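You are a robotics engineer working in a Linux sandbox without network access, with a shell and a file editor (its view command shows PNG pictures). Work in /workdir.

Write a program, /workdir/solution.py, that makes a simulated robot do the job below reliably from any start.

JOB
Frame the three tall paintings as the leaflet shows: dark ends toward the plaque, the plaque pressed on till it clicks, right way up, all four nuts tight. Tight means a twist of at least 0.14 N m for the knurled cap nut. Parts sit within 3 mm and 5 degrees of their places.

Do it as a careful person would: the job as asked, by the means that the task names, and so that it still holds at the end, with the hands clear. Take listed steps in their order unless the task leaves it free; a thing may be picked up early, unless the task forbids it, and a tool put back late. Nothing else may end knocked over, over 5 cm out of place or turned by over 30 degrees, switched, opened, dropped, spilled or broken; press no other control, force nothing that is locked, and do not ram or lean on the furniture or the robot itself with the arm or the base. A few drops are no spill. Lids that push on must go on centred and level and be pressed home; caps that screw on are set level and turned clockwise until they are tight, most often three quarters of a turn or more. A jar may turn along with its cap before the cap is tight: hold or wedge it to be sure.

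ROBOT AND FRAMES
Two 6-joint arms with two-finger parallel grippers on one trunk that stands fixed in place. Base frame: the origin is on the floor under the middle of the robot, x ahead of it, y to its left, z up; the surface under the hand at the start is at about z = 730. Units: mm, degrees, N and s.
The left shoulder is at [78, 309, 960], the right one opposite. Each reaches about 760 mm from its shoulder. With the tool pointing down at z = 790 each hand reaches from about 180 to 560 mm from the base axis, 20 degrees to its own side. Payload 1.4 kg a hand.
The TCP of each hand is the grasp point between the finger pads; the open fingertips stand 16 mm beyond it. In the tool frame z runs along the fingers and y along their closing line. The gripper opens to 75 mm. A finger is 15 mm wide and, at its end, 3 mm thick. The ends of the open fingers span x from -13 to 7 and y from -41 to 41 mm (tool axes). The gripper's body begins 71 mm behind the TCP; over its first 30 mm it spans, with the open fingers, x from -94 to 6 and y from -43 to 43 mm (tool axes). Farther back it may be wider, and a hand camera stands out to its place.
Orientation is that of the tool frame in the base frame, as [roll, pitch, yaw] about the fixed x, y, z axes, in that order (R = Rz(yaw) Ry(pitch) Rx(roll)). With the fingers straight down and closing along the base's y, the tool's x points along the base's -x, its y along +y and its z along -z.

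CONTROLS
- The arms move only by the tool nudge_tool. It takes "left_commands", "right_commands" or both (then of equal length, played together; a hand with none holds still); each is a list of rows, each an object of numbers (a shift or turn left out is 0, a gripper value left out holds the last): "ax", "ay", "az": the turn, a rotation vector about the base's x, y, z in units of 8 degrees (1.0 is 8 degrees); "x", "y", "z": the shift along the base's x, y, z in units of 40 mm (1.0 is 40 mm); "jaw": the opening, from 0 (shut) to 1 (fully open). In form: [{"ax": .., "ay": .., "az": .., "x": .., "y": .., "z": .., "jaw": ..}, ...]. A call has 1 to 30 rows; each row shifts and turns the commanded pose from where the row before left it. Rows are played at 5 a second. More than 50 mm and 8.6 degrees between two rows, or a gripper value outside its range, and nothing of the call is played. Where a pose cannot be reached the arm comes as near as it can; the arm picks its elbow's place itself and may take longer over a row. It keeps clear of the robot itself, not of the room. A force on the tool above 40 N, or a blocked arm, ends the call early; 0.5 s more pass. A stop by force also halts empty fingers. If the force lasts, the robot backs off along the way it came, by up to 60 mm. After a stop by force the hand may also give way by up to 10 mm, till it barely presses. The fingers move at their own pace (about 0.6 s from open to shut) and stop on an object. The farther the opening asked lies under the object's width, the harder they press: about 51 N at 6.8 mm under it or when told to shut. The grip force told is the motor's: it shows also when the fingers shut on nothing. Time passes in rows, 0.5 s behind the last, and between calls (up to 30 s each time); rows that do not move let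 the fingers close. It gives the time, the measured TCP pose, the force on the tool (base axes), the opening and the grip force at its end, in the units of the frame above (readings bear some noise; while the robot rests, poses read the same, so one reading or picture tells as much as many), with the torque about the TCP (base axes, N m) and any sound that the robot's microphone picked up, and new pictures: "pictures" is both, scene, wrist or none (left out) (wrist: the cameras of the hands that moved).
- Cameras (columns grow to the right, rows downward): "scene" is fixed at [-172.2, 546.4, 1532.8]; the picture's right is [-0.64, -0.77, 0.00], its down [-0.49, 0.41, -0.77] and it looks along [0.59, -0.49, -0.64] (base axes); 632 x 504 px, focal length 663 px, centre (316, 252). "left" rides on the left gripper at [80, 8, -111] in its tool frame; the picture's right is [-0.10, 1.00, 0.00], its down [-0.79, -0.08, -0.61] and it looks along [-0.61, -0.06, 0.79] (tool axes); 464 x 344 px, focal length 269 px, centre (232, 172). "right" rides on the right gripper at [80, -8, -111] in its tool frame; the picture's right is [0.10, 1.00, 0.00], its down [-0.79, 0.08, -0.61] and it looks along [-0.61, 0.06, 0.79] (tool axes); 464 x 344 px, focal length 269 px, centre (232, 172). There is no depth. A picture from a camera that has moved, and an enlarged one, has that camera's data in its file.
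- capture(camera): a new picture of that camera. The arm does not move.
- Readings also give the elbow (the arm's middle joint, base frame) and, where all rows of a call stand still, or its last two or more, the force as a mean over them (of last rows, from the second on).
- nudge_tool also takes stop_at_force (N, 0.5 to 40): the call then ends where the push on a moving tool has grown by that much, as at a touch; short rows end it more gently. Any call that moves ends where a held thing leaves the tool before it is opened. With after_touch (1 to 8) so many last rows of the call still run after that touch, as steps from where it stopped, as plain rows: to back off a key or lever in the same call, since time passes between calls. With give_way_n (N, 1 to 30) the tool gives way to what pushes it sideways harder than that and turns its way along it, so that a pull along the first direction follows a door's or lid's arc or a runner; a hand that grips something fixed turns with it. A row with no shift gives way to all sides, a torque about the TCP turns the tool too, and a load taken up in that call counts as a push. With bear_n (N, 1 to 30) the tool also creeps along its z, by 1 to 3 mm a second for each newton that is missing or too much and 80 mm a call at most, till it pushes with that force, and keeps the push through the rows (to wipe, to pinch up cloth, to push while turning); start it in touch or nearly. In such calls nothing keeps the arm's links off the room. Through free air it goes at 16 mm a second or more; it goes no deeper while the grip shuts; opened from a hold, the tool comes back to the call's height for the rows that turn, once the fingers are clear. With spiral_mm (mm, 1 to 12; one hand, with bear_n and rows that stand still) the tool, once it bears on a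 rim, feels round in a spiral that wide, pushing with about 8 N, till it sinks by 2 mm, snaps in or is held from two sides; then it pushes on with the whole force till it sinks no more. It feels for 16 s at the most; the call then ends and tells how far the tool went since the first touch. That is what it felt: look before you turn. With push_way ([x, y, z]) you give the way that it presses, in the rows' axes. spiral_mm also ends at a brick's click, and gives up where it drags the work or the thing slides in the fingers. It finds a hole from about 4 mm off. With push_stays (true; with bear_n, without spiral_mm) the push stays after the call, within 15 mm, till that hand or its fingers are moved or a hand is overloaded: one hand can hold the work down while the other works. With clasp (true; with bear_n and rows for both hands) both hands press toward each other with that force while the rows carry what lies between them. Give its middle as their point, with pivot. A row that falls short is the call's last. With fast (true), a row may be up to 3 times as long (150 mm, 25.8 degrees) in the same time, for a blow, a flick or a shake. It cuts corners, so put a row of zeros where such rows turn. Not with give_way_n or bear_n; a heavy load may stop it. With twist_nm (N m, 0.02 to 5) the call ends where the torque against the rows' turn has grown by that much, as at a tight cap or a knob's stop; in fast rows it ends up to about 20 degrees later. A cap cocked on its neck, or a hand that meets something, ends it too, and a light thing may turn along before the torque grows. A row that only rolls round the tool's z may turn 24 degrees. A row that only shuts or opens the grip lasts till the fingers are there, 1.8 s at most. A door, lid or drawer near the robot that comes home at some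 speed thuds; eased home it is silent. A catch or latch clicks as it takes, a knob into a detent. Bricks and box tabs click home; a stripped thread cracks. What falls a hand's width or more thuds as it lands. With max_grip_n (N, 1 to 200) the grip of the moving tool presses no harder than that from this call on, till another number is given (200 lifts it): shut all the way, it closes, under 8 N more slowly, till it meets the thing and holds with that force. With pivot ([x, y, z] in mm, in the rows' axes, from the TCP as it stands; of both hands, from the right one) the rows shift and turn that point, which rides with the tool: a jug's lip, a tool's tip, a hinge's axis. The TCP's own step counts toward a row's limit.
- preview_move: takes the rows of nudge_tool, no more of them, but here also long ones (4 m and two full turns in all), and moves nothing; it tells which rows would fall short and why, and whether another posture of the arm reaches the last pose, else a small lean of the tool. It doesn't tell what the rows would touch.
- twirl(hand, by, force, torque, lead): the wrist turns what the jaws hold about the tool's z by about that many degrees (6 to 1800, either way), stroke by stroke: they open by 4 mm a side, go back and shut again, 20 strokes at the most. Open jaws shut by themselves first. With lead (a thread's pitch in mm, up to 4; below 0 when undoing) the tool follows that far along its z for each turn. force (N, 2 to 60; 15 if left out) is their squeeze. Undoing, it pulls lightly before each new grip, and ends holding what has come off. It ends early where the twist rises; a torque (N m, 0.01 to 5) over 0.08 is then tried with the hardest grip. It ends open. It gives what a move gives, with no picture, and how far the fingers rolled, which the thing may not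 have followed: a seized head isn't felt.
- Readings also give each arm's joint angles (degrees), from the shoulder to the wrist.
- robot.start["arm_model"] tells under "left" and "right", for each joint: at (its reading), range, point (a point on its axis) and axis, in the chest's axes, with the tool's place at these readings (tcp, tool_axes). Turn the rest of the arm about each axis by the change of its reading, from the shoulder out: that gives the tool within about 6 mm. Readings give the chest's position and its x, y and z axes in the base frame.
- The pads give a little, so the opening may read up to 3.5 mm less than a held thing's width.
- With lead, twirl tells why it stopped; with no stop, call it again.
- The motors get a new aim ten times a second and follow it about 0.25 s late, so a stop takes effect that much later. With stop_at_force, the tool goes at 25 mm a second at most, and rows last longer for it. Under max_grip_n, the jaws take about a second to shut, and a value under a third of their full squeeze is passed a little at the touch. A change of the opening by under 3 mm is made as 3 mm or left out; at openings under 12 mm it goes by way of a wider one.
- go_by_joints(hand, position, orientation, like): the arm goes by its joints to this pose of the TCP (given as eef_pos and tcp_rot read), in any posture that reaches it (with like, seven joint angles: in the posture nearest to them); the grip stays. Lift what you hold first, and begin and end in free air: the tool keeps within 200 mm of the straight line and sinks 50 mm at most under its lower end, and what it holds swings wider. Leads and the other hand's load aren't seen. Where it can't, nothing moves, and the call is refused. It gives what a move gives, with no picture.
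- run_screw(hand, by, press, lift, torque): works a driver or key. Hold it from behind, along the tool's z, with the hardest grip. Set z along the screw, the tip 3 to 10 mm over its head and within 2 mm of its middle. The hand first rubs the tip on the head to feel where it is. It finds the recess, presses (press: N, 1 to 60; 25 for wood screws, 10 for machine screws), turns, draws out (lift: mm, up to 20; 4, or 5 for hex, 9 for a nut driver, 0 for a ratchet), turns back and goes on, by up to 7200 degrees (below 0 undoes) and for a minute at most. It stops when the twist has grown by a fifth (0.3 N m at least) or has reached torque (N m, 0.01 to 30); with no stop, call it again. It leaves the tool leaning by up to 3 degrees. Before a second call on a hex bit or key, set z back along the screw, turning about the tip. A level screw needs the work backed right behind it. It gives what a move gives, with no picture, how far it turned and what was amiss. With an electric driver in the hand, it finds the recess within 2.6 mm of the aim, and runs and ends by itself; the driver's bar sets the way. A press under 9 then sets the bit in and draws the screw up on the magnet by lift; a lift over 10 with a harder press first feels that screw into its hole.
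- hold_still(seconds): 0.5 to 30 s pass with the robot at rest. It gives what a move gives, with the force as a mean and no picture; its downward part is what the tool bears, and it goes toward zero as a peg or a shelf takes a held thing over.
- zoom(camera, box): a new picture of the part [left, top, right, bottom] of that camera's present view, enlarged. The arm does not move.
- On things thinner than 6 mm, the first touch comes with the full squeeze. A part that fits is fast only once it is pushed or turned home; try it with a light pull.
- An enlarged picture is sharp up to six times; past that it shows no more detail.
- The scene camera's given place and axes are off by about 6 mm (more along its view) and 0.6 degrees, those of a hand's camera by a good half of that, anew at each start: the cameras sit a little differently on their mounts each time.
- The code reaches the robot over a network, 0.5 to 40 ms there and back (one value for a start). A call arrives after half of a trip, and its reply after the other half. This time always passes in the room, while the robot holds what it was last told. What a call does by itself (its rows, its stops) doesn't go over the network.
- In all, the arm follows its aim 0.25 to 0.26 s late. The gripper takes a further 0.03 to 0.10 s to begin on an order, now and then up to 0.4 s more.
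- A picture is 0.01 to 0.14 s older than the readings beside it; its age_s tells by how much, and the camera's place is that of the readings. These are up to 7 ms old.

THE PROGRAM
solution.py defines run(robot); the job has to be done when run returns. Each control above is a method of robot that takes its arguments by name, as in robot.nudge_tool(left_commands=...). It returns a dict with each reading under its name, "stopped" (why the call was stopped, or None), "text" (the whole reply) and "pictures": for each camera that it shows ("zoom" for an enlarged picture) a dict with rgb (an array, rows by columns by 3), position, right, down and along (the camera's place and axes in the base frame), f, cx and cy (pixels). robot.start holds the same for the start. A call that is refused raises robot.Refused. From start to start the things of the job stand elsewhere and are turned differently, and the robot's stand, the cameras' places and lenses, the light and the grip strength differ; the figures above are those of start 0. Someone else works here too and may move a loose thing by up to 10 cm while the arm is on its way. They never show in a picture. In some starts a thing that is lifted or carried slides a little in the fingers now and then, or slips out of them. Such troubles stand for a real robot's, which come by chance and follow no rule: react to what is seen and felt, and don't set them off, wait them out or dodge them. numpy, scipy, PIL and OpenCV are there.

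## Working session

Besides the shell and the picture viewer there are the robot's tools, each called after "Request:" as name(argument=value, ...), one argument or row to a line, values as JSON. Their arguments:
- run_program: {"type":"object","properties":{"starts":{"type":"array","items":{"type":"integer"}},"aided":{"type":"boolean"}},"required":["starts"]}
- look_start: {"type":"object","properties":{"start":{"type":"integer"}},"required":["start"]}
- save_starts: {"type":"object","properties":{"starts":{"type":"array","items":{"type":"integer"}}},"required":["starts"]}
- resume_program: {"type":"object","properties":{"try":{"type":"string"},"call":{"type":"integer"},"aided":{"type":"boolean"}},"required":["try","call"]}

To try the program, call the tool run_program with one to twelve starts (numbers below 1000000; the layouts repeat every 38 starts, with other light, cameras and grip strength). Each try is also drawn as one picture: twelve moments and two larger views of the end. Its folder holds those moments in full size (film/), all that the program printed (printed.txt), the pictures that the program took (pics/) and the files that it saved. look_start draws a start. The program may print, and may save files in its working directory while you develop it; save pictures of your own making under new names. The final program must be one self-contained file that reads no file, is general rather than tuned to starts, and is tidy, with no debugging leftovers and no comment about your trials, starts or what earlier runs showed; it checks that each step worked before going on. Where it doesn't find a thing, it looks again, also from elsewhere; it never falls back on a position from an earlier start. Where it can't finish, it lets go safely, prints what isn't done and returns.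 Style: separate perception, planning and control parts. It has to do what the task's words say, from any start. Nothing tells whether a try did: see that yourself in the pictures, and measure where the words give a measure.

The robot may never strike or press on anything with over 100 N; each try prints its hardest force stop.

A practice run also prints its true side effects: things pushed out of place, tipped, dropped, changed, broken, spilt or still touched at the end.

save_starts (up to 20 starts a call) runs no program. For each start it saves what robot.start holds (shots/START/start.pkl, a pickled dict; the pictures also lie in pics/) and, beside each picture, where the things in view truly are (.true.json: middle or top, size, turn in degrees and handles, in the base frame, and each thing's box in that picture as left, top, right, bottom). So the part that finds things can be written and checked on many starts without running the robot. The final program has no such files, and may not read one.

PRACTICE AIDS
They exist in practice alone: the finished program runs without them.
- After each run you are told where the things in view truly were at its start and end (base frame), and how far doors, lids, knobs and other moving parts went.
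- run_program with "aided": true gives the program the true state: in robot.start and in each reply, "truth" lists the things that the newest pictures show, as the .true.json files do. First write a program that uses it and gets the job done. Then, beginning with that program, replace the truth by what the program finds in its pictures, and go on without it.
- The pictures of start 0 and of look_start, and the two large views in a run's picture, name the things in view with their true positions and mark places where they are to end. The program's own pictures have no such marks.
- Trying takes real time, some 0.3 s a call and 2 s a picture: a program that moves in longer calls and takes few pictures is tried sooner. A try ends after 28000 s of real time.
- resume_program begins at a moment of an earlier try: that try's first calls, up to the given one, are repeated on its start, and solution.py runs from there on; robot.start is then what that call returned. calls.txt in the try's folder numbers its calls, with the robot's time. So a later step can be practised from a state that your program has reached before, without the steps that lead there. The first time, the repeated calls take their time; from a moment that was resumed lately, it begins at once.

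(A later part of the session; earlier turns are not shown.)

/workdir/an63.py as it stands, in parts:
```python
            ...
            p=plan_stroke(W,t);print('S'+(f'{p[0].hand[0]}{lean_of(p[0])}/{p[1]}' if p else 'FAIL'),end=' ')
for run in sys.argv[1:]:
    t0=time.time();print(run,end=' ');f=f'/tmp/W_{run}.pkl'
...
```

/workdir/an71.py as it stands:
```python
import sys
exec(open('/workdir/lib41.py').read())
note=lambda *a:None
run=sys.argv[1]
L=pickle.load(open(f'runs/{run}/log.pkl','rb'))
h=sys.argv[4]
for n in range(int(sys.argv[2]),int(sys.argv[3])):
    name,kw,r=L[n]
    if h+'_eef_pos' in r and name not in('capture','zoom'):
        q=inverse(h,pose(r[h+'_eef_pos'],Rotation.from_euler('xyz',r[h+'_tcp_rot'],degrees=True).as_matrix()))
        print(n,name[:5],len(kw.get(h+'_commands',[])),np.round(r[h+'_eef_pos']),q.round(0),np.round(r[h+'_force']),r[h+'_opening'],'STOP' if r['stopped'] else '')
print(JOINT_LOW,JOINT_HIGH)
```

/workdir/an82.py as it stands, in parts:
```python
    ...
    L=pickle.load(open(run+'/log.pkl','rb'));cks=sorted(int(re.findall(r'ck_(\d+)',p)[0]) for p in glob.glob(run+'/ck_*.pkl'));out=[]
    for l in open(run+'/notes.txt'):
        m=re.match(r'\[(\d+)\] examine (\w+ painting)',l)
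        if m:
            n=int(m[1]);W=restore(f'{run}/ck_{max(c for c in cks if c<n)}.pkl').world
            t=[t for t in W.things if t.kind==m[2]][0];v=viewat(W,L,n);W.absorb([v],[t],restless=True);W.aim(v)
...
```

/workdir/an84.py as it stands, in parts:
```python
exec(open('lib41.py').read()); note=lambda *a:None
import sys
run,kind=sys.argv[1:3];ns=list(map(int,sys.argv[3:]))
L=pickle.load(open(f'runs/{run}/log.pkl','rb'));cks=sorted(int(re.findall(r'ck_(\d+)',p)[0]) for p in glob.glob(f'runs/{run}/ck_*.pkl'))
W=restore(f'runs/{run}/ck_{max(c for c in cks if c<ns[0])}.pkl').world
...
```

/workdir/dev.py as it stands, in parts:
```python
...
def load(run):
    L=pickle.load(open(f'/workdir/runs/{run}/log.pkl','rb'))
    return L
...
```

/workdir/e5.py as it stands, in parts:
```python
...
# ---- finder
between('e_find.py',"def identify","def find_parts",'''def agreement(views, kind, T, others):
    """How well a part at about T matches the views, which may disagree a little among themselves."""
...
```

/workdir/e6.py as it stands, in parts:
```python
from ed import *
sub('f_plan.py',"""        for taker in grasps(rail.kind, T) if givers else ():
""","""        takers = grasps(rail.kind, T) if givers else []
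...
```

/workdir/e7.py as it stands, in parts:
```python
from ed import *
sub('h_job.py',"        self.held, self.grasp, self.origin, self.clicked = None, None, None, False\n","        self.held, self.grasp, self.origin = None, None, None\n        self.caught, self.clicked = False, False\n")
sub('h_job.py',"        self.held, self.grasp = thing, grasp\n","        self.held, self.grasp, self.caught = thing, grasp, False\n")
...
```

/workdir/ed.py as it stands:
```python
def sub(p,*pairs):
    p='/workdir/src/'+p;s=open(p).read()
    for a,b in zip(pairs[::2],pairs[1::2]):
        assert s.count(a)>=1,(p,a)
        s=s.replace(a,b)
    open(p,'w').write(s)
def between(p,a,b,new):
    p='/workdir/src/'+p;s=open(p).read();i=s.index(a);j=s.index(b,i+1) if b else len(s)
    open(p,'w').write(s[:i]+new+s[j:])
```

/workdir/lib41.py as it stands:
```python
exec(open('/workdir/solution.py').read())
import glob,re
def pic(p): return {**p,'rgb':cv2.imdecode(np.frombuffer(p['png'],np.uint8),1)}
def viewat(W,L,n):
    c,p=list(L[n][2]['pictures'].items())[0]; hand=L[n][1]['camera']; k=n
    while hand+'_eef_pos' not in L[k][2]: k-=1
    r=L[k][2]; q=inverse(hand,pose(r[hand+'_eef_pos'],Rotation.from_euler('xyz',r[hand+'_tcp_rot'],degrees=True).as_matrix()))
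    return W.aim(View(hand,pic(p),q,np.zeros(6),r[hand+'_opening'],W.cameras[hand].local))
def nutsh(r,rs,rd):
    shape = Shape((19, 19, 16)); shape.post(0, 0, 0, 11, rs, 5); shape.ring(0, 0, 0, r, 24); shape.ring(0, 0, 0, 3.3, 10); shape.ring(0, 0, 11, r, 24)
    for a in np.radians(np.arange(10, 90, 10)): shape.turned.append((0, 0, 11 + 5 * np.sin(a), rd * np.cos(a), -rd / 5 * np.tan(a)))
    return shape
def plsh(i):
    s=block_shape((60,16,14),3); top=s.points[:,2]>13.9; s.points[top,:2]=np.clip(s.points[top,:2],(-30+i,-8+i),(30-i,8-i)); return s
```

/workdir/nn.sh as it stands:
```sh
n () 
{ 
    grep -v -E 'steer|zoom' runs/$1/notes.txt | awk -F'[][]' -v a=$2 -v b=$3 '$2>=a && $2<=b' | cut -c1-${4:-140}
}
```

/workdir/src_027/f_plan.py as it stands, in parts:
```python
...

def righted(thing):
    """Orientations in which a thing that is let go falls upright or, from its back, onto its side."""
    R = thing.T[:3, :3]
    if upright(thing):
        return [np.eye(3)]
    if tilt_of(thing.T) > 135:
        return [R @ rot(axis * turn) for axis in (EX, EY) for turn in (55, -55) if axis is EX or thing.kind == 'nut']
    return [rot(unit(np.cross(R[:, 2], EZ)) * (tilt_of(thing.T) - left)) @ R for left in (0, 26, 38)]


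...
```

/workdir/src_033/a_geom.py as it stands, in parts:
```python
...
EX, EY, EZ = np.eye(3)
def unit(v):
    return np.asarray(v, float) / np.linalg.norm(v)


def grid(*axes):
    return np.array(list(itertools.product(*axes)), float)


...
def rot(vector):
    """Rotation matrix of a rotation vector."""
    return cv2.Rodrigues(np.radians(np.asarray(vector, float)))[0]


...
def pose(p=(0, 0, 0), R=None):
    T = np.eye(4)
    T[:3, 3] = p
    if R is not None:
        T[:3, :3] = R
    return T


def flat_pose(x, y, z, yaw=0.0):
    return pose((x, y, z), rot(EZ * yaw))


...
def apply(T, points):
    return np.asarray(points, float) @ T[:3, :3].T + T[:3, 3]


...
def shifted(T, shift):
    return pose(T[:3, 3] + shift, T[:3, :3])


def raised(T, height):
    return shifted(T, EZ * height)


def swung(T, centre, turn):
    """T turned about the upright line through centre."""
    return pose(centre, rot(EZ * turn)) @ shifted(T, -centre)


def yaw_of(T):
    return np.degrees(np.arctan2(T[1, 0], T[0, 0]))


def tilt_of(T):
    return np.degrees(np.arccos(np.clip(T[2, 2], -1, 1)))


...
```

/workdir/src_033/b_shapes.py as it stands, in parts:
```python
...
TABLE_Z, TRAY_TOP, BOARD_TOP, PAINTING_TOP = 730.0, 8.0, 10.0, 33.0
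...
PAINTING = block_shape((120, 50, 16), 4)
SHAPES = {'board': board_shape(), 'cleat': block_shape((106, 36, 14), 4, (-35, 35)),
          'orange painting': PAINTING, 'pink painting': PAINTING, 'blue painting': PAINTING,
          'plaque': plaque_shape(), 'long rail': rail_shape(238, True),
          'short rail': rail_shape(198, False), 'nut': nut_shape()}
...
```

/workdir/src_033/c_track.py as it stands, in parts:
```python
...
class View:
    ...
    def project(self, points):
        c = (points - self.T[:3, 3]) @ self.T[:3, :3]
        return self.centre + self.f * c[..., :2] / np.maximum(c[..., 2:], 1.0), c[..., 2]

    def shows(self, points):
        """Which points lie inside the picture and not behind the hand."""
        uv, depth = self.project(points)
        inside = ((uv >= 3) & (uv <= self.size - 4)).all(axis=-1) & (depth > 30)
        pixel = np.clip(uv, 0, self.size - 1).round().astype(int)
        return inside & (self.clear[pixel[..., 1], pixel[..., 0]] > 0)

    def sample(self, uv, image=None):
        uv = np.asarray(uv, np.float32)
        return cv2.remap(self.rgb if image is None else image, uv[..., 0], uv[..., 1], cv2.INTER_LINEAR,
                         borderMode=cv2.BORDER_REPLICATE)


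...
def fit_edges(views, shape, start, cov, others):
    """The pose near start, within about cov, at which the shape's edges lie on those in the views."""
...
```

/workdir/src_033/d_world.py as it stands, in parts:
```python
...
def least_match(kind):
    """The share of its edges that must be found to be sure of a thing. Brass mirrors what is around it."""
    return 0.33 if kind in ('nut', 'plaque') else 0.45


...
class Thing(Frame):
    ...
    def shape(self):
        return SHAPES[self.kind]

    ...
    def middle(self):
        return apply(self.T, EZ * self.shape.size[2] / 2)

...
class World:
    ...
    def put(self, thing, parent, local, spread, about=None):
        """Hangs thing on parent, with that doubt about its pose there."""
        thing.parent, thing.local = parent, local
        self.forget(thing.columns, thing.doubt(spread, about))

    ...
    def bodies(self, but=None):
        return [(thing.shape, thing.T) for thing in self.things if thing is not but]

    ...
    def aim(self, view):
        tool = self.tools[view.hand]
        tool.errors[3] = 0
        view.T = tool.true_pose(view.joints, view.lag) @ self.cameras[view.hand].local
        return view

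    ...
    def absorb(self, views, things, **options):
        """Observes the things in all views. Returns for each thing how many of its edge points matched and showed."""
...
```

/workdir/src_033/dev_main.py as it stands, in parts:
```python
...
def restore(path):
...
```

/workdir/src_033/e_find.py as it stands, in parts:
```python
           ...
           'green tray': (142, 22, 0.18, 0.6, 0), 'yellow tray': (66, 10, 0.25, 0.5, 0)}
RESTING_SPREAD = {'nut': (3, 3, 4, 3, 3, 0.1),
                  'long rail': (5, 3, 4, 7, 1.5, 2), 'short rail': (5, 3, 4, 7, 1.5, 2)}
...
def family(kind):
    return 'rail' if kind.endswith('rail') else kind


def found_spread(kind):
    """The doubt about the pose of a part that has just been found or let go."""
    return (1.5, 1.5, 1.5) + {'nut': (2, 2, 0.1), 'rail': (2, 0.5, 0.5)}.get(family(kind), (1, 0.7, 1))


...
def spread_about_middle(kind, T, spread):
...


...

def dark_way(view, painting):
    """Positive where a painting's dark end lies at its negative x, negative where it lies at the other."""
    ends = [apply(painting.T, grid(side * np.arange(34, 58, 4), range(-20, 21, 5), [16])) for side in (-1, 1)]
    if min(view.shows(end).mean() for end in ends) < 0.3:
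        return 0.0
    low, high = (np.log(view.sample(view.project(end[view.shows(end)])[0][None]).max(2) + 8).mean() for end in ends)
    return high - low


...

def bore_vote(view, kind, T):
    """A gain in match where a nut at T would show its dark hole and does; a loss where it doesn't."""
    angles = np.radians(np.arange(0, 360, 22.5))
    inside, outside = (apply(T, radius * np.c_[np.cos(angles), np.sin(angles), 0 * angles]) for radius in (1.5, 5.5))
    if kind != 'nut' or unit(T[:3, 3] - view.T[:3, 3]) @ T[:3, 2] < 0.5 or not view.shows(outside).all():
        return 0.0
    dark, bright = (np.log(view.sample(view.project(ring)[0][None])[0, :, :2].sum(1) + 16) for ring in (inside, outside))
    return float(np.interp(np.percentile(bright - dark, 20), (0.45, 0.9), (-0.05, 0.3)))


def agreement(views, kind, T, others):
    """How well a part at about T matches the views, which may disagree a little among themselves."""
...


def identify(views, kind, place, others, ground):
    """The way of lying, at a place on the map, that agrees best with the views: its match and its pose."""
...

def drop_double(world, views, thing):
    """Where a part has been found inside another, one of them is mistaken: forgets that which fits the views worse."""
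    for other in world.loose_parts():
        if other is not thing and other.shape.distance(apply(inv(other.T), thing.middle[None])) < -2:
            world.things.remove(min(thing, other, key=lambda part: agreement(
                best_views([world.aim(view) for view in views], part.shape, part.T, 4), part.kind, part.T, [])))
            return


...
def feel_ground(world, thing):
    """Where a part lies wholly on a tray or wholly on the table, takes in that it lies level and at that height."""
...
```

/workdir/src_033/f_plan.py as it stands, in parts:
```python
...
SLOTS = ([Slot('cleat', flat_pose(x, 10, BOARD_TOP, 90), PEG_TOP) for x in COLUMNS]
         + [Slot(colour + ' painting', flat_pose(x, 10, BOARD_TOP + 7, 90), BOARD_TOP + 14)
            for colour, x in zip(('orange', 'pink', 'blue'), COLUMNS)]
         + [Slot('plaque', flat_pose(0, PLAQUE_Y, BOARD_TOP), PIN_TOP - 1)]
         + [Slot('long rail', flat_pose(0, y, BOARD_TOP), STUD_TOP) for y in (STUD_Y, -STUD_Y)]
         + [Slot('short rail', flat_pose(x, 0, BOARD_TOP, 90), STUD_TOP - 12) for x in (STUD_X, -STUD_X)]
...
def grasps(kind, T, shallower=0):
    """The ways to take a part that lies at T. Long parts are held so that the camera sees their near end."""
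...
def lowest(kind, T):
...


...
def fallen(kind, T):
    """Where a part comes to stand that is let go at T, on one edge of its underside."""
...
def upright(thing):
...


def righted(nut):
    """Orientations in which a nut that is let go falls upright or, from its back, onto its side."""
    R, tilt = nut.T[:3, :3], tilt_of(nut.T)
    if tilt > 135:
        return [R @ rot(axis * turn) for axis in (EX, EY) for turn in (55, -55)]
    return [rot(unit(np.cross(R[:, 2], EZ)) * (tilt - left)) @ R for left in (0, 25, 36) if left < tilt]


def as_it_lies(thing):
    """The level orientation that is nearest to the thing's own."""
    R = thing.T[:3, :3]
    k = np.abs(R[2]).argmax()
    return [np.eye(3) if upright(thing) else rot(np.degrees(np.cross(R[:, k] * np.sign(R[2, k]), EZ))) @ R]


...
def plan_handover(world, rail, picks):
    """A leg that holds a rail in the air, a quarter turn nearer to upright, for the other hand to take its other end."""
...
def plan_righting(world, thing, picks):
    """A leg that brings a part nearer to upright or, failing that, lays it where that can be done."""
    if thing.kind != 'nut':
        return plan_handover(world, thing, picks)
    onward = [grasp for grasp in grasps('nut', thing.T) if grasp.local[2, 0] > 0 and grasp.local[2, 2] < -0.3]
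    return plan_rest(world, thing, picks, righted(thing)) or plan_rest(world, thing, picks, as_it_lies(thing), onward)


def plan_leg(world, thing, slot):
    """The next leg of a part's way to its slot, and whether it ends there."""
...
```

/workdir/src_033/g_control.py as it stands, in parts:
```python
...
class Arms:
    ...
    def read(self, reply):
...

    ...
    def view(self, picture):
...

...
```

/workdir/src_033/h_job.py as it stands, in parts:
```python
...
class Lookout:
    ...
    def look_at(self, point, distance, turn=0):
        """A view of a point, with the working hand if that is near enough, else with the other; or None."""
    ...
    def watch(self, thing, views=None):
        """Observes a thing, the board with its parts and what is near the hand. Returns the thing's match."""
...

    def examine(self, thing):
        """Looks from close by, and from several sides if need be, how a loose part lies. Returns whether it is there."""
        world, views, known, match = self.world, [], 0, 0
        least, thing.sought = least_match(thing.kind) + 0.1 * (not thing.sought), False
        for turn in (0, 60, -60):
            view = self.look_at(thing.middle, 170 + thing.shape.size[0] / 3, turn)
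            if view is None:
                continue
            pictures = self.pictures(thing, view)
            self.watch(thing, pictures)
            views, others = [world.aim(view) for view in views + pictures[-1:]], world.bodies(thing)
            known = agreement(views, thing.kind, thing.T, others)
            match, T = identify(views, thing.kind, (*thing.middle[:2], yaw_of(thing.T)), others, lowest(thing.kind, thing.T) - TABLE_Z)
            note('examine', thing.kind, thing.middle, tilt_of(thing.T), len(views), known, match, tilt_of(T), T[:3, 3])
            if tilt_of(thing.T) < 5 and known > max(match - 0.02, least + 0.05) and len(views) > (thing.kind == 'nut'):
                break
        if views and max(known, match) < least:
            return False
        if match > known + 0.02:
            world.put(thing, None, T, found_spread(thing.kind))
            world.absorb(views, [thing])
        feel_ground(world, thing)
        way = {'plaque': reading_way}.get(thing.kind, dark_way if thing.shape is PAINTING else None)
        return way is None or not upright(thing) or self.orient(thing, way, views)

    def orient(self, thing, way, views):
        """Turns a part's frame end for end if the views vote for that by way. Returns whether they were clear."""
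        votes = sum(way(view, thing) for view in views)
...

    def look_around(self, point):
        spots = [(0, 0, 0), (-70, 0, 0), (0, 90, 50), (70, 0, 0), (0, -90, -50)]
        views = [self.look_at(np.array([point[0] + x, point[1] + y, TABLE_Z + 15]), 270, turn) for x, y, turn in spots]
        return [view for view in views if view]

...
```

View /workdir/v/a.png

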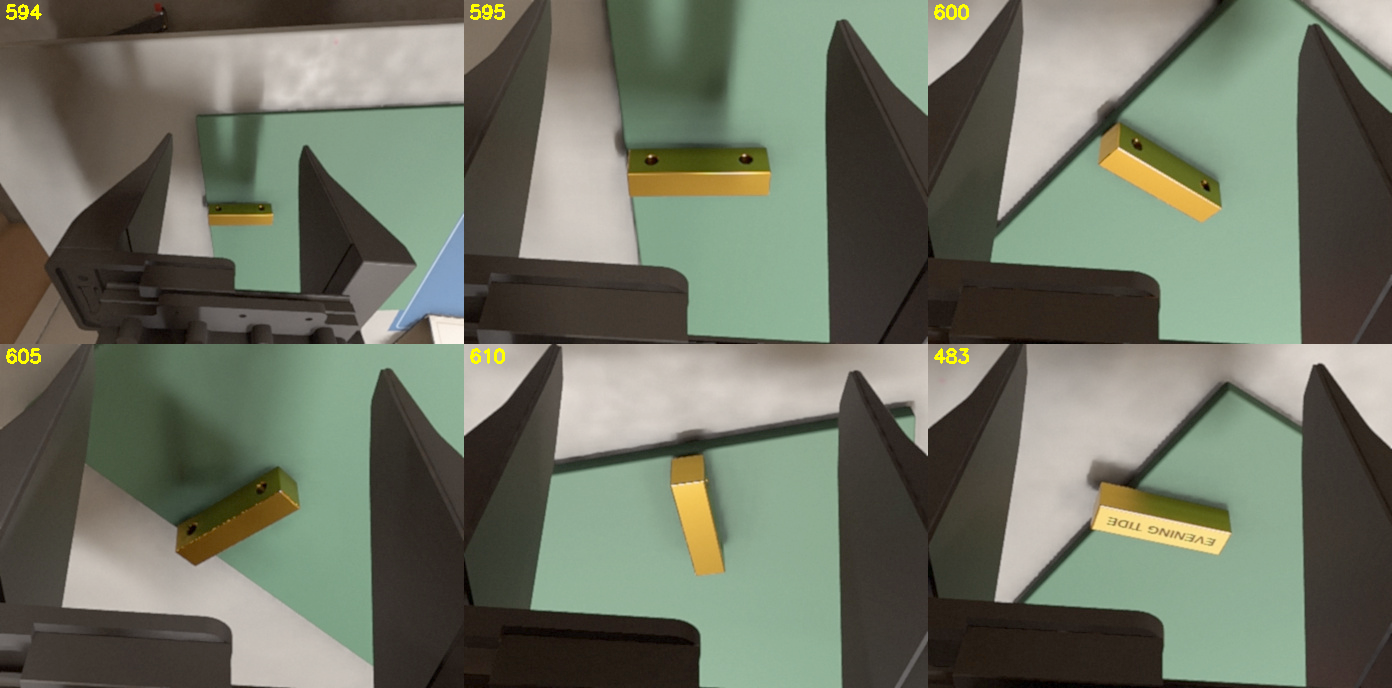

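```bash
cd /workdir && cat > an85.py <<'E'
exec(open('lib41.py').read()); note=lambda *a:None
import sys
def ink(view,T):
    xs, ys = np.arange(-28, 28, 0.25), np.arange(-1.5, 1.6, 0.5)
    uv = view.project(apply(T, grid(xs, ys, [14])))[0].reshape(len(xs), len(ys), 2)
    light = np.log(view.sample(uv).max(2) + 8)
    return (cv2.morphologyEx(light, cv2.MORPH_CLOSE, np.ones((21, 1), np.uint8)) - light).mean(1)
def holes(view,T):
    a=np.radians(np.arange(0,360,22.5));rim=np.c_[np.cos(a),np.sin(a),0*a];o=[]
    for x in (-20,20):
        d,b=(np.log(view.sample(view.project(apply(T,EX*x+r*rim))[0][None])[0,:,:2].sum(1)+16) for r in (1.5,5.5));o.append(np.percentile(b-d,20))
    return min(o)
for run in sorted(glob.glob('runs/03[013]_start*')):
    L=pickle.load(open(run+'/log.pkl','rb'));cks=sorted(int(re.findall(r'ck_(\d+)',p)[0]) for p in glob.glob(run+'/ck_*.pkl'));out=[]
    ls=[l for l in open(run+'/notes.txt') if re.match(r'\[(\d+)\] examine plaque',l)]
    todo=[(int(re.match(r'\[(\d+)\]',l)[1]),None) for l in ls[:1]]+([(n,flat_pose(469.5,-354.3,739,-92)) for n in (595,600,605,610,615)] if '033_start97' in run else [])
    for n,T0 in todo:
        if L[n][0]!='zoom':continue
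        W=restore(f'{run}/ck_{max(c for c in cks if c<n)}.pkl').world
        t=[t for t in W.things if t.kind=='plaque'][0];v=viewat(W,L,n)
        if T0 is not None: W.put(t,None,T0,(3,3,2,1,1,3))
        W.absorb([v],[t],restless=True);W.aim(v);s=''
        for roll in (0,90,-90,180):
            T=t.T@pose(EZ*7,rot(EX*roll))@pose(-EZ*7);T=raised(T,abs(roll)==90)
            f=fit_edges([v],t.shape,T,spread_about_middle('plaque',T,(1,1,1,.5,.5,1)),[]);T=f.T;c=unit(T[:3,3]-v.T[:3,3])@T[:3,2]
            if c<-.2: s+=f' T{roll}({c:.1f}):{np.median(ink(v,T)):.3f}'
            if c>.2: s+=f' H{roll}({c:.1f}):{holes(v,T):.2f}'
        print(run[5:],n,s)
E
python3 an85.py
```

```text
030_start0 427  T0(-0.7):0.098 H90(0.3):-0.18 T-90(-0.4):0.016 H180(0.7):0.10
030_start14 600  T0(-0.7):0.273 H180(0.7):-0.51
030_start17 508  T0(-0.7):0.139 H180(0.7):0.04
030_start19 418  T0(-0.8):0.240 T90(-0.3):0.019 H-90(0.2):-0.02 H180(0.8):-0.12
030_start2 577  T0(-0.7):0.216 H180(0.7):0.00
030_start32 543  T0(-0.7):0.237 H90(0.6):-0.11 T-90(-0.6):0.006 H180(0.7):-0.00
030_start5 415  T0(-0.7):0.191 H180(0.7):-0.04
031_start38 470  T0(-0.7):0.181 H90(0.3):-0.09 T-90(-0.4):0.008 H180(0.7):0.00
031_start39 425  T0(-0.9):0.376 H180(0.9):-0.03
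031_start42 559  T0(-0.7):0.111 H90(0.6):-0.14 T-90(-0.6):0.033 H180(0.7):0.06
031_start45 436  T0(-0.7):0.267 H90(0.3):-0.10 T-90(-0.4):0.016 H180(0.7):-0.08
031_start47 521  T0(-0.8):0.235 H90(0.6):-0.14 T-90(-0.6):0.006 H180(0.8):-0.01
031_start48 484  T0(-0.8):0.107 H90(0.6):-0.16 T-90(-0.6):0.012 H180(0.7):0.08
031_start52 506  T0(-0.7):0.162 H180(0.7):-0.03
031_start56 594  T0(-0.7):0.204 H180(0.7):-0.18
031_start65 461  T0(-0.7):0.119 H90(0.2):-0.12 T-90(-0.3):0.022 H180(0.7):0.03
031_start67 530  T0(-0.8):0.161 H180(0.8):0.01
031_start72 440  T0(-0.7):0.318 T-90(-0.2):0.011 H180(0.7):-0.46
033_start100 546  T0(-0.7):0.187 H90(0.2):-0.14 T-90(-0.3):0.024 H180(0.7):-0.40
033_start79 433  T0(-0.9):0.320 T-90(-0.3):0.012 H180(0.9):-0.14
033_start82 464  T0(-0.7):0.112 H180(0.7):-0.04
033_start84 476  T0(-0.8):0.179 H180(0.7):-0.00
033_start87 462  T0(-0.8):0.344 H90(0.6):-0.11 T-90(-0.6):0.004 H180(0.7):-0.10
033_start89 401  T0(-0.7):0.187 H90(0.5):-0.19 T-90(-0.5):0.013 H180(0.7):-0.22
033_start91 437  T0(-0.9):0.197 H180(0.9):-0.21
033_start92 425  T0(-0.7):0.135 H90(0.2):-0.08 T-90(-0.3):0.010 H180(0.7):0.01
033_start96 456  T0(-0.8):0.166 H180(0.8):-0.01
033_start97 478  T0(-0.7):0.126 H90(0.6):-0.12 T-90(-0.7):0.002 H180(0.7):0.08
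033_start97 595  T0(-0.7):0.002 T90(-0.7):0.009 H-90(0.7):0.56 H180(0.7):-0.05
033_start97 600  T0(-0.7):0.003 T90(-0.6):0.010 H-90(0.5):0.09 H180(0.6):-0.01
033_start97 605  T0(-0.7):0.006 T90(-0.6):0.018 H-90(0.6):0.17 H180(0.7):-0.04
033_start97 610  T0(-0.7):0.000 H180(0.7):-0.57
033_start98 581  T0(-0.7):0.397 H90(0.7):-0.15 T-90(-0.7):0.001 H180(0.7):-0.01
033_start99 444  T0(-0.7):0.132 H180(0.7):0.04
```

```bash
cd /workdir && python3 - <<'E'
from ed import *
between('e_find.py','def dark_way','def bore_vote','''def dark_way(view, T):
    """Positive where the dark end of a painting at T lies at its negative x, negative where it lies at the other."""
    ends = [apply(T, grid(side * np.arange(34, 58, 4), range(-20, 21, 5), [16])) for side in (-1, 1)]
    if min(view.shows(end).mean() for end in ends) < 0.3:
        return 0.0
    low, high = (np.log(view.sample(view.project(end[view.shows(end)])[0][None]).max(2) + 8).mean() for end in ends)
    return high - low


def title_ink(view, T):
    """Places along the top of a plaque at about T, and how dark the letters are there."""
    T = fit_edges([view], SHAPES['plaque'], T, spread_about_middle('plaque', T, (1, 1, 1, 0.5, 0.5, 1)), []).T
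    xs, ys = np.arange(-28, 28, 0.25), np.arange(-1.5, 1.6, 0.5)
    uv = view.project(apply(T, grid(xs, ys, [14])))[0].reshape(len(xs), len(ys), 2)
    light = np.log(view.sample(uv).max(2) + 8)
    return xs, (cv2.morphologyEx(light, cv2.MORPH_CLOSE, np.ones((21, 1), np.uint8)) - light).mean(1)


def reading_way(view, T):
    """Positive where the title of a plaque at T reads along its x, negative where against it: the gap between its words tells."""
    xs, ink = title_ink(view, T)
    first, last = xs[ink >= 0.4 * np.percentile(ink, 95)][[0, -1]]
    if last - first < 44 or np.median(ink) < LEAST_INK:
        return 0.0
    before, after = (ink[np.abs((xs - first) / (last - first) - share) < 0.035].mean() for share in (0.33, 0.67))
    return (before - after) / (before + after + 0.02)


def title_side(views, T):
    """A plaque's pose, rolled so that its top is the face that shows the title or, failing that, the one seen least."""
    def clue(T):
        facings = [unit(view.T[:3, 3] - T[:3, 3]) @ T[:3, 2] for view in views]
        return sum(facing * (np.median(title_ink(view, T)[1]) - LEAST_INK) for facing, view in zip(facings, views) if facing > 0.3)

    rolls = [T] + [T @ pose(EZ * 7, rot(EX * roll)) @ pose(-EZ * 7) for roll in (90, 180, 270)]
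    return max((rolled for rolled in rolls if rolled[2, 2] > -0.5), key=clue)


''')
sub('e_find.py','''RESTING_SPREAD = {''','''LEAST_INK = 0.055
RESTING_SPREAD = {''',
'''def drop_double(''','''def refit(world, views, thing, T):
    """Takes in that a loose part lies otherwise than was thought, at about T."""
    world.put(thing, None, T, found_spread(thing.kind))
    world.absorb(views, [thing])


def orient(world, views, thing):
    """Turns a plaque's or a painting's frame to agree with its title or its dark end. Returns whether the views tell."""
    if thing.kind == 'plaque' and len(views) > 2 and (T := title_side(views, thing.T)) is not thing.T:
        refit(world, views, thing, T)
        note('rolled', tilt_of(thing.T), thing.middle)
    way = reading_way if thing.kind == 'plaque' else dark_way if thing.shape is PAINTING else None
    if way is None or tilt_of(thing.T) > 45:
        return True
    votes = sum(way(world.aim(view), thing.T) for view in views)
    note('votes', votes)
    if votes < -0.35:
        world.put(thing, None, thing.T @ flat_pose(0, 0, 0, 180), (1, 1, 0.5, 0.3, 0.3, 1))
    return abs(votes) > 0.35


def drop_double(''')
between('h_job.py','    def examine(self, thing):','    def look_around','''    def examine(self, thing):
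        """Looks from close by, and from several sides if need be, how a loose part lies. Returns whether it is there."""
        world, views = self.world, []
        least, thing.sought = least_match(thing.kind) + 0.1 * (not thing.sought), False
        for turn in (0, 60, -60, 30, -30):
            view = self.look_at(thing.middle, 170 + thing.shape.size[0] / 3, turn)
            if view is None:
                continue
            pictures = self.pictures(thing, view)
            self.watch(thing, pictures)
            views, others = [world.aim(view) for view in views + pictures[-1:]], world.bodies(thing)
            known = agreement(views, thing.kind, thing.T, others)
            match, T = identify(views, thing.kind, (*thing.middle[:2], yaw_of(thing.T)), others, lowest(thing.kind, thing.T) - TABLE_Z)
            note('examine', thing.kind, thing.middle, tilt_of(thing.T), len(views), known, match, tilt_of(T), T[:3, 3])
            plain = tilt_of(thing.T) < 5 and known > max(match - 0.02, least + 0.05)
            if len(views) < (1 + (thing.kind == 'nut') if plain else 3):
                continue
            if max(known, match) < least:
                return False
            if match > known + 0.02:
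                refit(world, views, thing, T)
            if orient(world, views, thing):
                feel_ground(world, thing)
                return True
        return False

''')
between('f_plan.py','def righted(nut):','def as_it_lies','''def righted(thing):
    """Orientations in which a nut or a plaque that is let go falls upright or, from its back, onto its side."""
    R, tilt = thing.T[:3, :3], tilt_of(thing.T)
    if tilt > 135:
        return [R @ rot(axis * turn) for axis in (EX, EY) for turn in (55, -55)]
    return [rot(unit(np.cross(R[:, 2], EZ)) * (tilt - left)) @ R for left in (0, 25, 36) if left < tilt]


''')
sub('f_plan.py',"""    if thing.kind != 'nut':
        return plan_handover(world, thing, picks)
    onward = [grasp for grasp in grasps('nut', thing.T)""","""    if family(thing.kind) == 'rail':
        return plan_handover(world, thing, picks)
    onward = [grasp for grasp in grasps(thing.kind, thing.T)""",
"Orientations in which a nut or a plaque that is let go","Orientations in which a part that is let go")
E
./build.sh exp20; cat > an86.py <<'E'
exec(open('lib41.py').read()); note=print
import sys
src=open('an63.py').read(); exec(src[src.index('import sys'):src.index('for run in sys.argv')])
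run='runs/033_start97'
L=pickle.load(open(run+'/log.pkl','rb'));cks=sorted(int(re.findall(r'ck_(\d+)',p)[0]) for p in glob.glob(run+'/ck_*.pkl'));print(cks)
W=restore(f'{run}/ck_{cks[-1]}.pkl').world
t=[t for t in W.things if t.kind=='plaque'][0];W.put(t,None,flat_pose(469.5,-354.3,739,-92),(3,3,2,1,1,3))
views=[viewat(W,L,n) for n in (595,600,605)];W.absorb(views,[t]);views=[W.aim(v) for v in views]
print(orient(W,views,t),t.T);feel_ground(W,t)
note=lambda *a:None
T0=t.T
for x,y in ((470,-354),(400,-250),(600,-250),(560,260),(430,40)):
  for yaw in range(0,360,45):
    t.local=shifted(swung(T0,T0[:3,3],yaw),np.r_[x-470,y+354,0]);
    if y==40: t.local=raised(t.local,25)
    if y==260: t.local=shifted(t.local,np.array([0,-470.,0]))
    t.relayed=False;t0=time.time();print(x,y,yaw,end=': ')
    for k in range(4):
        leg,final=plan_leg(W,t,SLOTS[6])
        if leg is None:print('FAIL',end=' ');break
        print(leg.grasp.hand[0],leg.grasp.width,round(leg.cost,1),round(tilt_of(leg.goal)),end=' | ')
        if final:break
        t.relayed=upright(t);t.local=fallen('plaque',leg.goal)
    print(round(time.time()-t0))
E
python3 an86.py
```

```text
[97, 121, 181, 233, 277, 333, 378, 473]
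rolled 89.18728572466209 [ 472.   -353.31  745.68]
True [[  -0.03    0.01    1.    465.  ]
 [  -1.      0.     -0.03 -353.13]
 [  -0.     -1.      0.01  745.58]
 [   0.      0.      0.      1.  ]]
470 -354 0: r 14.0 2.5 36 | r 16.0 1.3 0 | 9
470 -354 45: r 60.0 7.0 25 | r 16.0 2.0 0 | r 16.0 1.3 0 | 3
470 -354 90: r 60.0 4.9 25 | r 16.0 2.0 0 | r 16.0 1.3 0 | 5
470 -354 135: r 60.0 4.9 25 | r 16.0 2.0 0 | r 16.0 1.3 0 | 3
470 -354 180: r 60.0 4.9 25 | r 16.0 2.0 0 | r 16.0 1.3 0 | 5
470 -354 225: r 60.0 4.9 25 | r 16.0 2.0 0 | r 16.0 1.3 0 | 3
470 -354 270: r 60.0 5.2 25 | r 16.0 2.0 0 | r 16.0 1.3 0 | 5
470 -354 315: r 14.0 2.6 36 | r 16.0 1.3 0 | 6
400 -250 0: r 60.0 6.9 25 | r 16.0 1.3 0 | 5
400 -250 45: r 60.0 6.9 25 | r 16.0 2.0 0 | r 16.0 1.3 0 | 6
400 -250 90: r 60.0 6.9 25 | r 16.0 1.3 0 | 5
400 -250 135: r 60.0 7.7 25 | r 16.0 2.0 0 | r 16.0 1.3 0 | 5
400 -250 180: r 60.0 5.0 25 | r 16.0 1.3 0 | 5
400 -250 225: r 60.0 5.0 25 | r 16.0 1.3 0 | 4
400 -250 270: r 60.0 6.9 25 | r 16.0 1.3 0 | 5
400 -250 315: r 60.0 6.9 25 | r 16.0 2.0 0 | r 16.0 1.3 0 | 5
600 -250 0: r 60.0 13.6 90 | r 60.0 5.2 25 | r 16.0 1.6 0 | 7
600 -250 45: r 14.0 3.7 36 | r 60.0 3.7 0 | 3
600 -250 90: r 14.0 3.5 36 | r 60.0 3.7 0 | 2
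600 -250 135: r 60.0 5.3 25 | r 16.0 2.6 0 | r 16.0 1.3 0 | 3
600 -250 180: r 60.0 5.2 25 | r 16.0 1.7 0 | 2
600 -250 225: r 60.0 5.2 25 | r 16.0 2.6 0 | r 16.0 1.3 0 | 3
600 -250 270: r 14.0 3.5 36 | r 60.0 3.7 0 | 3
600 -250 315: r 14.0 3.5 36 | r 60.0 3.7 0 | 4
560 260 0: r 14.0 2.8 36 | r 16.0 2.5 0 | r 16.0 1.3 0 | 9
560 260 45: r 14.0 2.9 36 | r 16.0 2.5 0 | r 16.0 1.3 0 | 6
560 260 90: r 14.0 2.9 36 | r 16.0 2.5 0 | r 16.0 1.3 0 | 9
560 260 135: r 60.0 5.4 25 | r 16.0 2.4 0 | r 16.0 1.3 0 | 4
560 260 180: r 60.0 5.1 25 | r 16.0 2.5 0 | r 16.0 1.3 0 | 5
560 260 225: r 60.0 5.4 25 | r 16.0 2.4 0 | r 16.0 1.3 0 | 4
560 260 270: r 60.0 5.1 25 | r 16.0 2.5 0 | r 16.0 1.3 0 | 7
560 260 315: r 14.0 2.9 36 | r 16.0 1.4 0 | 5
430 40 0: l 60.0 10.4 36 | l 60.0 4.1 0 | 15
430 40 45: l 60.0 7.2 25 | l 60.0 4.5 0 | 13
430 40 90: l 60.0 10.3 25 | l 16.0 5.9 0 | l 16.0 2.9 0 | 8
430 40 135: r 60.0 14.0 25 | r 60.0 4.6 0 | 14
430 40 180: l 60.0 10.3 25 | l 16.0 5.9 0 | l 16.0 2.9 0 | 8
430 40 225: l 60.0 7.2 25 | l 60.0 4.5 0 | 13
430 40 270: r 60.0 9.8 25 | l 16.0 7.3 0 | 9
430 40 315: r 60.0 15.8 25 | r 60.0 4.6 0 | 16
```

```bash
cd /workdir && source nn.sh; n 033_start79 600 800 150 | grep -v -E 'follow|jumped' | head -60; n 033_start79 1425 1470 220 | grep -v 'stops so far: 1.\]' 
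```

```text
[604] align 0.62 [-11.81  -3.33  32.85  -1.     2.03   0.47] [ 6.26  5.06  6.13 -0.49]
[609] align 0.62 [-11.84  -3.48  31.49  -0.95   1.96   0.66] [ 6.21  4.91  6.07 -0.5 ]
[611] landed 0.62 [-12.05  -3.76  30.82  -0.9    1.96   0.69] [ 6.1   4.76  5.94 -0.5 ]
[613] shaken 0.66 [-12.23  -3.82  30.42  -0.57   2.24   0.66] [ 6.05  4.69  5.89 -0.5 ]
[613] RETRY
[618] align 0.65 [-12.04  -2.7   31.06  -0.21   2.29   0.71] [ 6.09  4.63  5.92 -0.5 ]
[623] align 0.68 [-11.92  -3.02  31.18   0.83   1.89   1.08] [ 6.19  4.74  6.02 -0.5 ]
[628] align 0.65 [-12.08  -1.22  32.48  -0.42   1.92   0.62] [ 6.16  4.67  5.99 -0.5 ]
[633] align 0.65 [-11.9   -1.8   32.21   0.81   1.69   0.8 ] [ 6.15  4.61  5.98 -0.51]
[635] landed 0.65 [-11.79  -2.37  31.19   0.8    1.79   0.81] [ 6.12  4.52  5.95 -0.52]
[637] shaken 0.64 [-12.2   -2.32  30.4    1.18   2.34   0.72] [ 6.23  4.54  6.08 -0.51]
[637] RETRY
[642] align 0.64 [-11.93  -2.26  30.23  -0.62   2.5    0.93] [ 6.32  4.56  6.18 -0.51]
[647] align 0.65 [-11.82  -2.02  30.73   0.01   2.28   0.88] [ 6.35  4.55  6.21 -0.52]
[652] align 0.63 [-11.83  -1.5   31.73   0.8    2.27   1.08] [ 6.43  4.58  6.28 -0.53]
[657] align 0.64 [-12.    -0.94  31.45   1.15   2.31   0.86] [ 6.51  4.63  6.35 -0.53]
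[659] landed 0.63 [-12.16  -1.24  30.23   1.1    2.69   0.9 ] [ 6.83  4.9   6.7  -0.53]
[661] shaken 0.65 [-12.66  -1.03  30.07   1.26   2.87   0.93] [ 6.86  4.85  6.67 -0.53]
[661] RETRY
[666] align 0.64 [-12.11  -0.95  31.12   1.04   2.24   0.66] [ 6.94  4.84  6.75 -0.53]
[671] align 0.62 [-12.13   0.2   32.54  -0.5    2.26   0.33] [ 6.95  4.85  6.77 -0.53]
[676] align 0.63 [-12.42   0.36  33.57  -0.46   2.09   0.87] [ 6.93  4.83  6.78 -0.53]
[681] align 0.64 [-12.15  -0.07  34.21   0.05   1.89   0.86] [ 6.92  4.79  6.77 -0.54]
[683] landed 0.63 [-12.62  -1.1   30.56  -0.23   2.55   0.82] [ 7.28  5.16  7.2  -0.53]
[685] shaken 0.64 [-12.98  -1.06  29.89   0.12   3.12   0.84] [ 7.38  5.22  7.33 -0.52]
[685] RETRY
[690] align 0.62 [-12.54   0.09  31.39  -0.03   2.37   0.78] [ 7.4   5.2   7.37 -0.52]
[695] align 0.62 [-12.46  -0.22  31.33   0.03   2.35   1.03] [ 7.45  5.24  7.42 -0.53]
[700] align 0.63 [-12.53  -0.63  32.18   0.65   2.08   1.15] [ 7.47  5.23  7.44 -0.52]
[705] align 0.6 [-12.35  -0.53  31.75   0.76   2.06   1.08] [ 7.41  5.08  7.36 -0.53]
[707] landed 0.63 [-12.19  -0.7   31.45   0.8    2.13   1.08] [ 7.48  5.13  7.44 -0.54]
[709] shaken 0.64 [-12.79  -0.33  30.64   1.18   2.83   1.1 ] [ 7.6   5.26  7.58 -0.54]
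[709] RETRY
[714] align 0.66 [-12.43   0.08  31.38   1.47   2.31   0.75] [ 7.55  5.24  7.55 -0.55]
[719] align 0.65 [-12.12   0.68  30.94  -0.41   2.36   0.5 ] [ 7.61  5.33  7.62 -0.55]
[724] align 0.66 [-12.11   0.53  31.18  -0.35   2.34   0.71] [ 7.58  5.3   7.59 -0.56]
[729] align 0.61 [-12.09  -0.6   32.35   0.08   2.09   0.87] [ 7.57  5.3   7.6  -0.56]
[731] landed 0.65 [-12.76  -1.7   31.09  -0.06   2.27   0.92] [ 7.56  5.29  7.6  -0.56]
[733] shaken 0.63 [-12.75  -1.69  30.3    0.19   2.63   0.89] [ 7.52  5.26  7.59 -0.56]
[733] RETRY
[738] align 0.6 [-11.85  -0.49  34.07  -0.91   2.12   0.5 ] [ 7.6   5.38  7.72 -0.56]
[743] align 0.62 [-11.81  -1.03  33.37  -0.86   2.21   0.86] [ 7.67  5.45  7.79 -0.57]
[748] align 0.59 [-11.95   0.23  32.44  -0.48   2.19   0.71] [ 7.71  5.5   7.85 -0.56]
[753] align 0.6 [-11.98   0.34  31.62  -0.36   2.21   0.78] [ 7.69  5.46  7.83 -0.56]
[755] landed 0.61 [-11.63  -0.51  30.84  -0.38   2.29   0.86] [ 7.78  5.5   7.92 -0.55]
[757] shaken 0.61 [-12.12  -0.38  29.75  -0.06   3.     0.89] [ 8.03  5.76  8.19 -0.54]
[757] RETRY
[762] align 0.65 [-11.84   0.96  31.93  -0.07   2.     0.74] [ 8.07  5.87  8.23 -0.55]
[767] align 0.64 [-12.1    1.02  33.45   0.07   1.92   1.07] [ 8.11  5.89  8.26 -0.55]
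[772] align 0.65 [-12.35   0.99  32.92   0.11   1.97   1.06] [ 8.16  5.96  8.31 -0.54]
[777] align 0.64 [-12.07   0.98  31.8    0.25   1.88   0.89] [ 8.14  6.    8.29 -0.55]
[779] landed 0.64 [-11.98   0.72  31.32   0.32   2.11   0.89] [ 8.26  6.15  8.43 -0.54]
[781] shaken 0.66 [-12.4    1.02  30.76   0.54   2.48   0.89] [ 8.2   6.12  8.37 -0.55]
[781] RETRY
[781] SETBACK the long rail won't go on
[792] set down [-0.44 -2.31  2.19  0.15 -0.38 -0.32]
[1433] stroke 0.68 [0.43 0.38 0.09 0.33] 16.8 -91.33 [1.13 0.88]
[1440] CHECKPOINT tight t 1887.6 cpu 113.16
[1441] !! nudge_tool stopped in row 16 (right hand): the arm was blocked (arm near the robot's body); the commanded pose is now the measured one ['stops so far: 1', "stopped in row 16 (right hand): the arm was blocked (a
[1443] SETBACK the arm was stopped (stopped in row 16 (right hand): the arm was blocked (arm near the robot's body); the commanded pose is now the measured one)
[1450] !! REFUSED go_by_joints it found no way there; nothing moved
[1453] examine nut [232.9   73.74 738.7 ] 1.57 1 0.55 0.54 27.22 [234.14  82.47 724.46]
[1458] examine nut [233.02  73.69 738.33] 1.35 2 0.62 0.62 0.88 [232.58  74.91 728.92]
[1458]    ground nut [-0.33 -1.33 -0.23]
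[1458] ===== nut right True 0.84 33.0 -8 [300.21  56.56 765.  ] 0.03
[1463] follow 0.59 [ 0.17  0.06 -0.   -0.08 -0.01  0.  ]
[1466] follow 0.55 [-0.01  0.04 -0.01 -0.11 -0.03  0.  ]
[1469] follow 0.51 [-0.05  0.03  0.   -0.12 -0.01  0.  ]
```

```bash
cd /workdir && grep -E '^\[(5[5-9][0-9]|60[0-4])\]' runs/033_start79/notes.txt | grep -v -E 'follow|zoom' | cut -c1-150; python3 an71.py 033_start79 1432 1452 left | cut -c1-170; grep -E '^\[1448\]' runs/033_start79/notes.txt | cut -c1-400
```

```text
[552] seated? 0.57 [ 0.39 -1.15  1.17 -2.33 -0.29 -0.19]
[552] CHECKPOINT plaque t 680.6 cpu 51.98
[561] examine long rail [382.44 278.16 751.32] 1.11 1 0.73 0.71 0.45 [383.81 277.53 737.01]
[561]    ground long rail [-1.32 -1.1  -0.1 ]
[561] ===== long rail left True 1.17 32.0 -16 [476.34 -46.08 740.21] 0.01
[568]    steer [-0.23  0.97  0.   -1.73  0.    0.17] [ 0.5  -0.23 -0.03  0.06  0.01 -0.08]
[569]    steer [ 0.55  0.    0.   -0.22  0.   -0.1 ] [ 0.25 -0.07 -0.02 -0.02  0.1  -0.1 ]
[571]    steer [ 0.43  3.91  0.   -3.12  0.    0.  ] [ 0.   -0.44  0.17 -0.01 -0.03  0.01]
[572]    steer [ 0.   -0.41  0.    0.14  0.    0.  ] [-0.01  0.27 -0.04  0.21 -0.05  0.01]
[573]    steer [ 0.    0.29  0.    0.13 -0.1   0.  ] [ 0.25 -0.54 -0.05 -0.21  0.1  -0.03]
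[574]    steer [ 0.   -0.67  0.   -0.2   0.4   0.12] [-0.52  0.5  -0.03  0.16 -0.01  0.16]
[575]    steer [-0.49  0.61  0.    0.    0.    0.13] [-0.06  0.35 -0.03 -0.03 -0.08  0.13]
[579]    steer [ 0.   -1.78  0.    1.43  0.    0.  ] [-0.16 -0.2   0.09 -0.79  0.04 -0.  ]
[580]    steer [ 0.   -2.26  0.    0.97 -0.21  0.  ] [-0.19  0.56 -0.1  -0.31  0.09 -0.01]
[582] lifted 0.85  [ 0.82 -0.16 -0.94  0.1 ]
[586]    jumped long rail 0.25 0.66 [ 0.83  4.   -7.41  7.47  0.1   0.59]
[587] over 0.68 [-11.18   0.88  43.52   0.13   7.77   1.93] [ 6.31  5.73  6.32 -0.46]
[589] align 0.65 [-11.92  -5.71  32.52  -1.4    2.85   0.79] [ 6.3   5.54  6.25 -0.52]
[590]    steer [ 0.    0.    0.   -2.63 -1.98 -0.59] [-0.1  -0.07  0.11 -2.48 -2.    0.03]
[591]    steer [ 0.    0.    0.   -2.38 -2.25  0.  ] [ 0.1   0.08 -0.17 -2.24 -2.18  0.05]
[592]    steer [ 0.    0.    0.   -2.39 -1.93  0.09] [ 0.01 -0.06  0.01 -2.34 -1.91  0.07]
[593]    steer [ 0.    0.    0.   -2.34 -1.89  0.08] [-0.1   0.01 -0.05 -2.26 -1.8   0.15]
[594] align 0.67 [-11.69  -4.12  32.65  -0.93   2.47   0.25] [ 6.3   5.34  6.2  -0.52]
[595]    steer [ 0.    0.    0.   -2.33 -2.16  0.  ] [-0.12 -0.03  0.09 -2.49 -2.13  0.02]
[596]    steer [ 0.    0.    0.   -2.4  -2.43  0.  ] [-0.13  0.01 -0.04 -2.26 -1.99 -0.08]
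[597]    steer [-0.46  0.    0.   -2.3  -1.22  0.15] [-0.5  -0.03 -0.01 -2.17 -1.23  0.12]
[598]    steer [-0.48  0.    0.   -2.18 -1.26  0.11] [-0.58  0.   -0.   -2.21 -1.25  0.19]
[599] align 0.64 [-11.87  -3.09  33.36  -1.05   1.92   0.4 ] [ 6.24  5.11  6.12 -0.51]
[600]    steer [-0.49  0.    0.   -2.22 -1.15  0.25] [-0.53  0.04 -0.1  -2.12 -1.15  0.14]
[601]    steer [-0.53  0.    0.   -2.22 -1.14  0.14] [-0.49 -0.06  0.1  -2.31 -1.23  0.1 ]
[602]    steer [-0.44  0.    0.   -2.22 -1.33  0.  ] [-0.43  0.03 -0.08 -2.17 -1.34 -0.01]
[603]    steer [-0.43  0.    0.   -2.24 -1.33  0.  ] [-0.41 -0.02  0.02 -2.23 -1.33 -0.01]
[604] align 0.62 [-11.81  -3.33  32.85  -1.     2.03   0.47] [ 6.26  5.06  6.13 -0.49]
1432 nudge 0 [282. 477. 939.] [ 34.  13. 100.  69.  -0. -31.] [0. 1. 0.] 74.8 
1433 nudge 0 [282. 477. 939.] [ 34.  13. 100.  69.  -0. -31.] [ 0.  0. -0.] 74.8 
1434 nudge 0 [282. 477. 939.] [ 34.  13. 100.  69.  -0. -31.] [1. 1. 1.] 74.8 
1435 nudge 0 [282. 477. 939.] [ 34.  13. 100.  69.  -0. -31.] [ 0. -0.  0.] 74.8 
1436 nudge 0 [282. 477. 939.] [ 34.  13. 100.  69.  -0. -31.] [ 0.  0. -1.] 74.8 
1437 nudge 0 [282. 477. 939.] [ 34.  13. 100.  69.  -0. -31.] [0. 0. 1.] 74.8 
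1438 nudge 0 [282. 477. 939.] [ 34.  13. 100.  69.  -0. -31.] [0. 0. 0.] 74.8 
1441 nudge 0 [282. 477. 939.] [ 34.  13. 100.  69.  -0. -31.] [ 0. -0.  0.] 74.8 STOP
1442 go_by 0 [282. 477. 939.] [ 34.  13. 100.  69.  -0. -31.] [-1.  0. -0.] 74.8 
1443 hold_ 0 [282. 477. 939.] [ 34.  13. 100.  69.  -0. -31.] [ 1. -0.  1.] 74.8 
1444 nudge 0 [282. 477. 939.] [ 34.  13. 100.  69.  -0. -31.] [ 0. -0.  0.] 74.8 
1445 go_by 0 [282. 477. 939.] [ 34.  13. 100.  69.  -0. -31.] [ 0. -0. -0.] 74.8 
1446 hold_ 0 [282. 477. 939.] [ 34.  13. 100.  69.  -0. -31.] [ 1.  1. -0.] 74.8 
1448 nudge 0 [282. 477. 939.] [ 34.  13. 100.  69.  -0. -31.] [ 1. -1. -0.] 74.8 
1449 go_by 0 [282. 477. 939.] [ 34.  13. 100.  69.  -0. -31.] [-0. -0.  0.] 74.8 
1450 hold_ 0 [282. 477. 939.] [ 34.  13. 100.  69.  -0. -31.] [-0.  1. -0.] 74.8 
1451 hold_ 0 [282. 477. 939.] [ 34.  13. 100.  69.  -0. -31.] [-0. -1. -0.] 74.8 
[-100.  -40.   22.  -84.  -80. -115.] [100. 110. 170.  84.  80. 115.]
[1448] !! nudge_tool None ["right hand out of reach, approached as far as the arm can: row 12 (row 12: the arm would meet the robot's body; short by 7.0 mm and 2.0 degrees)", 'stops so far: 1']
```

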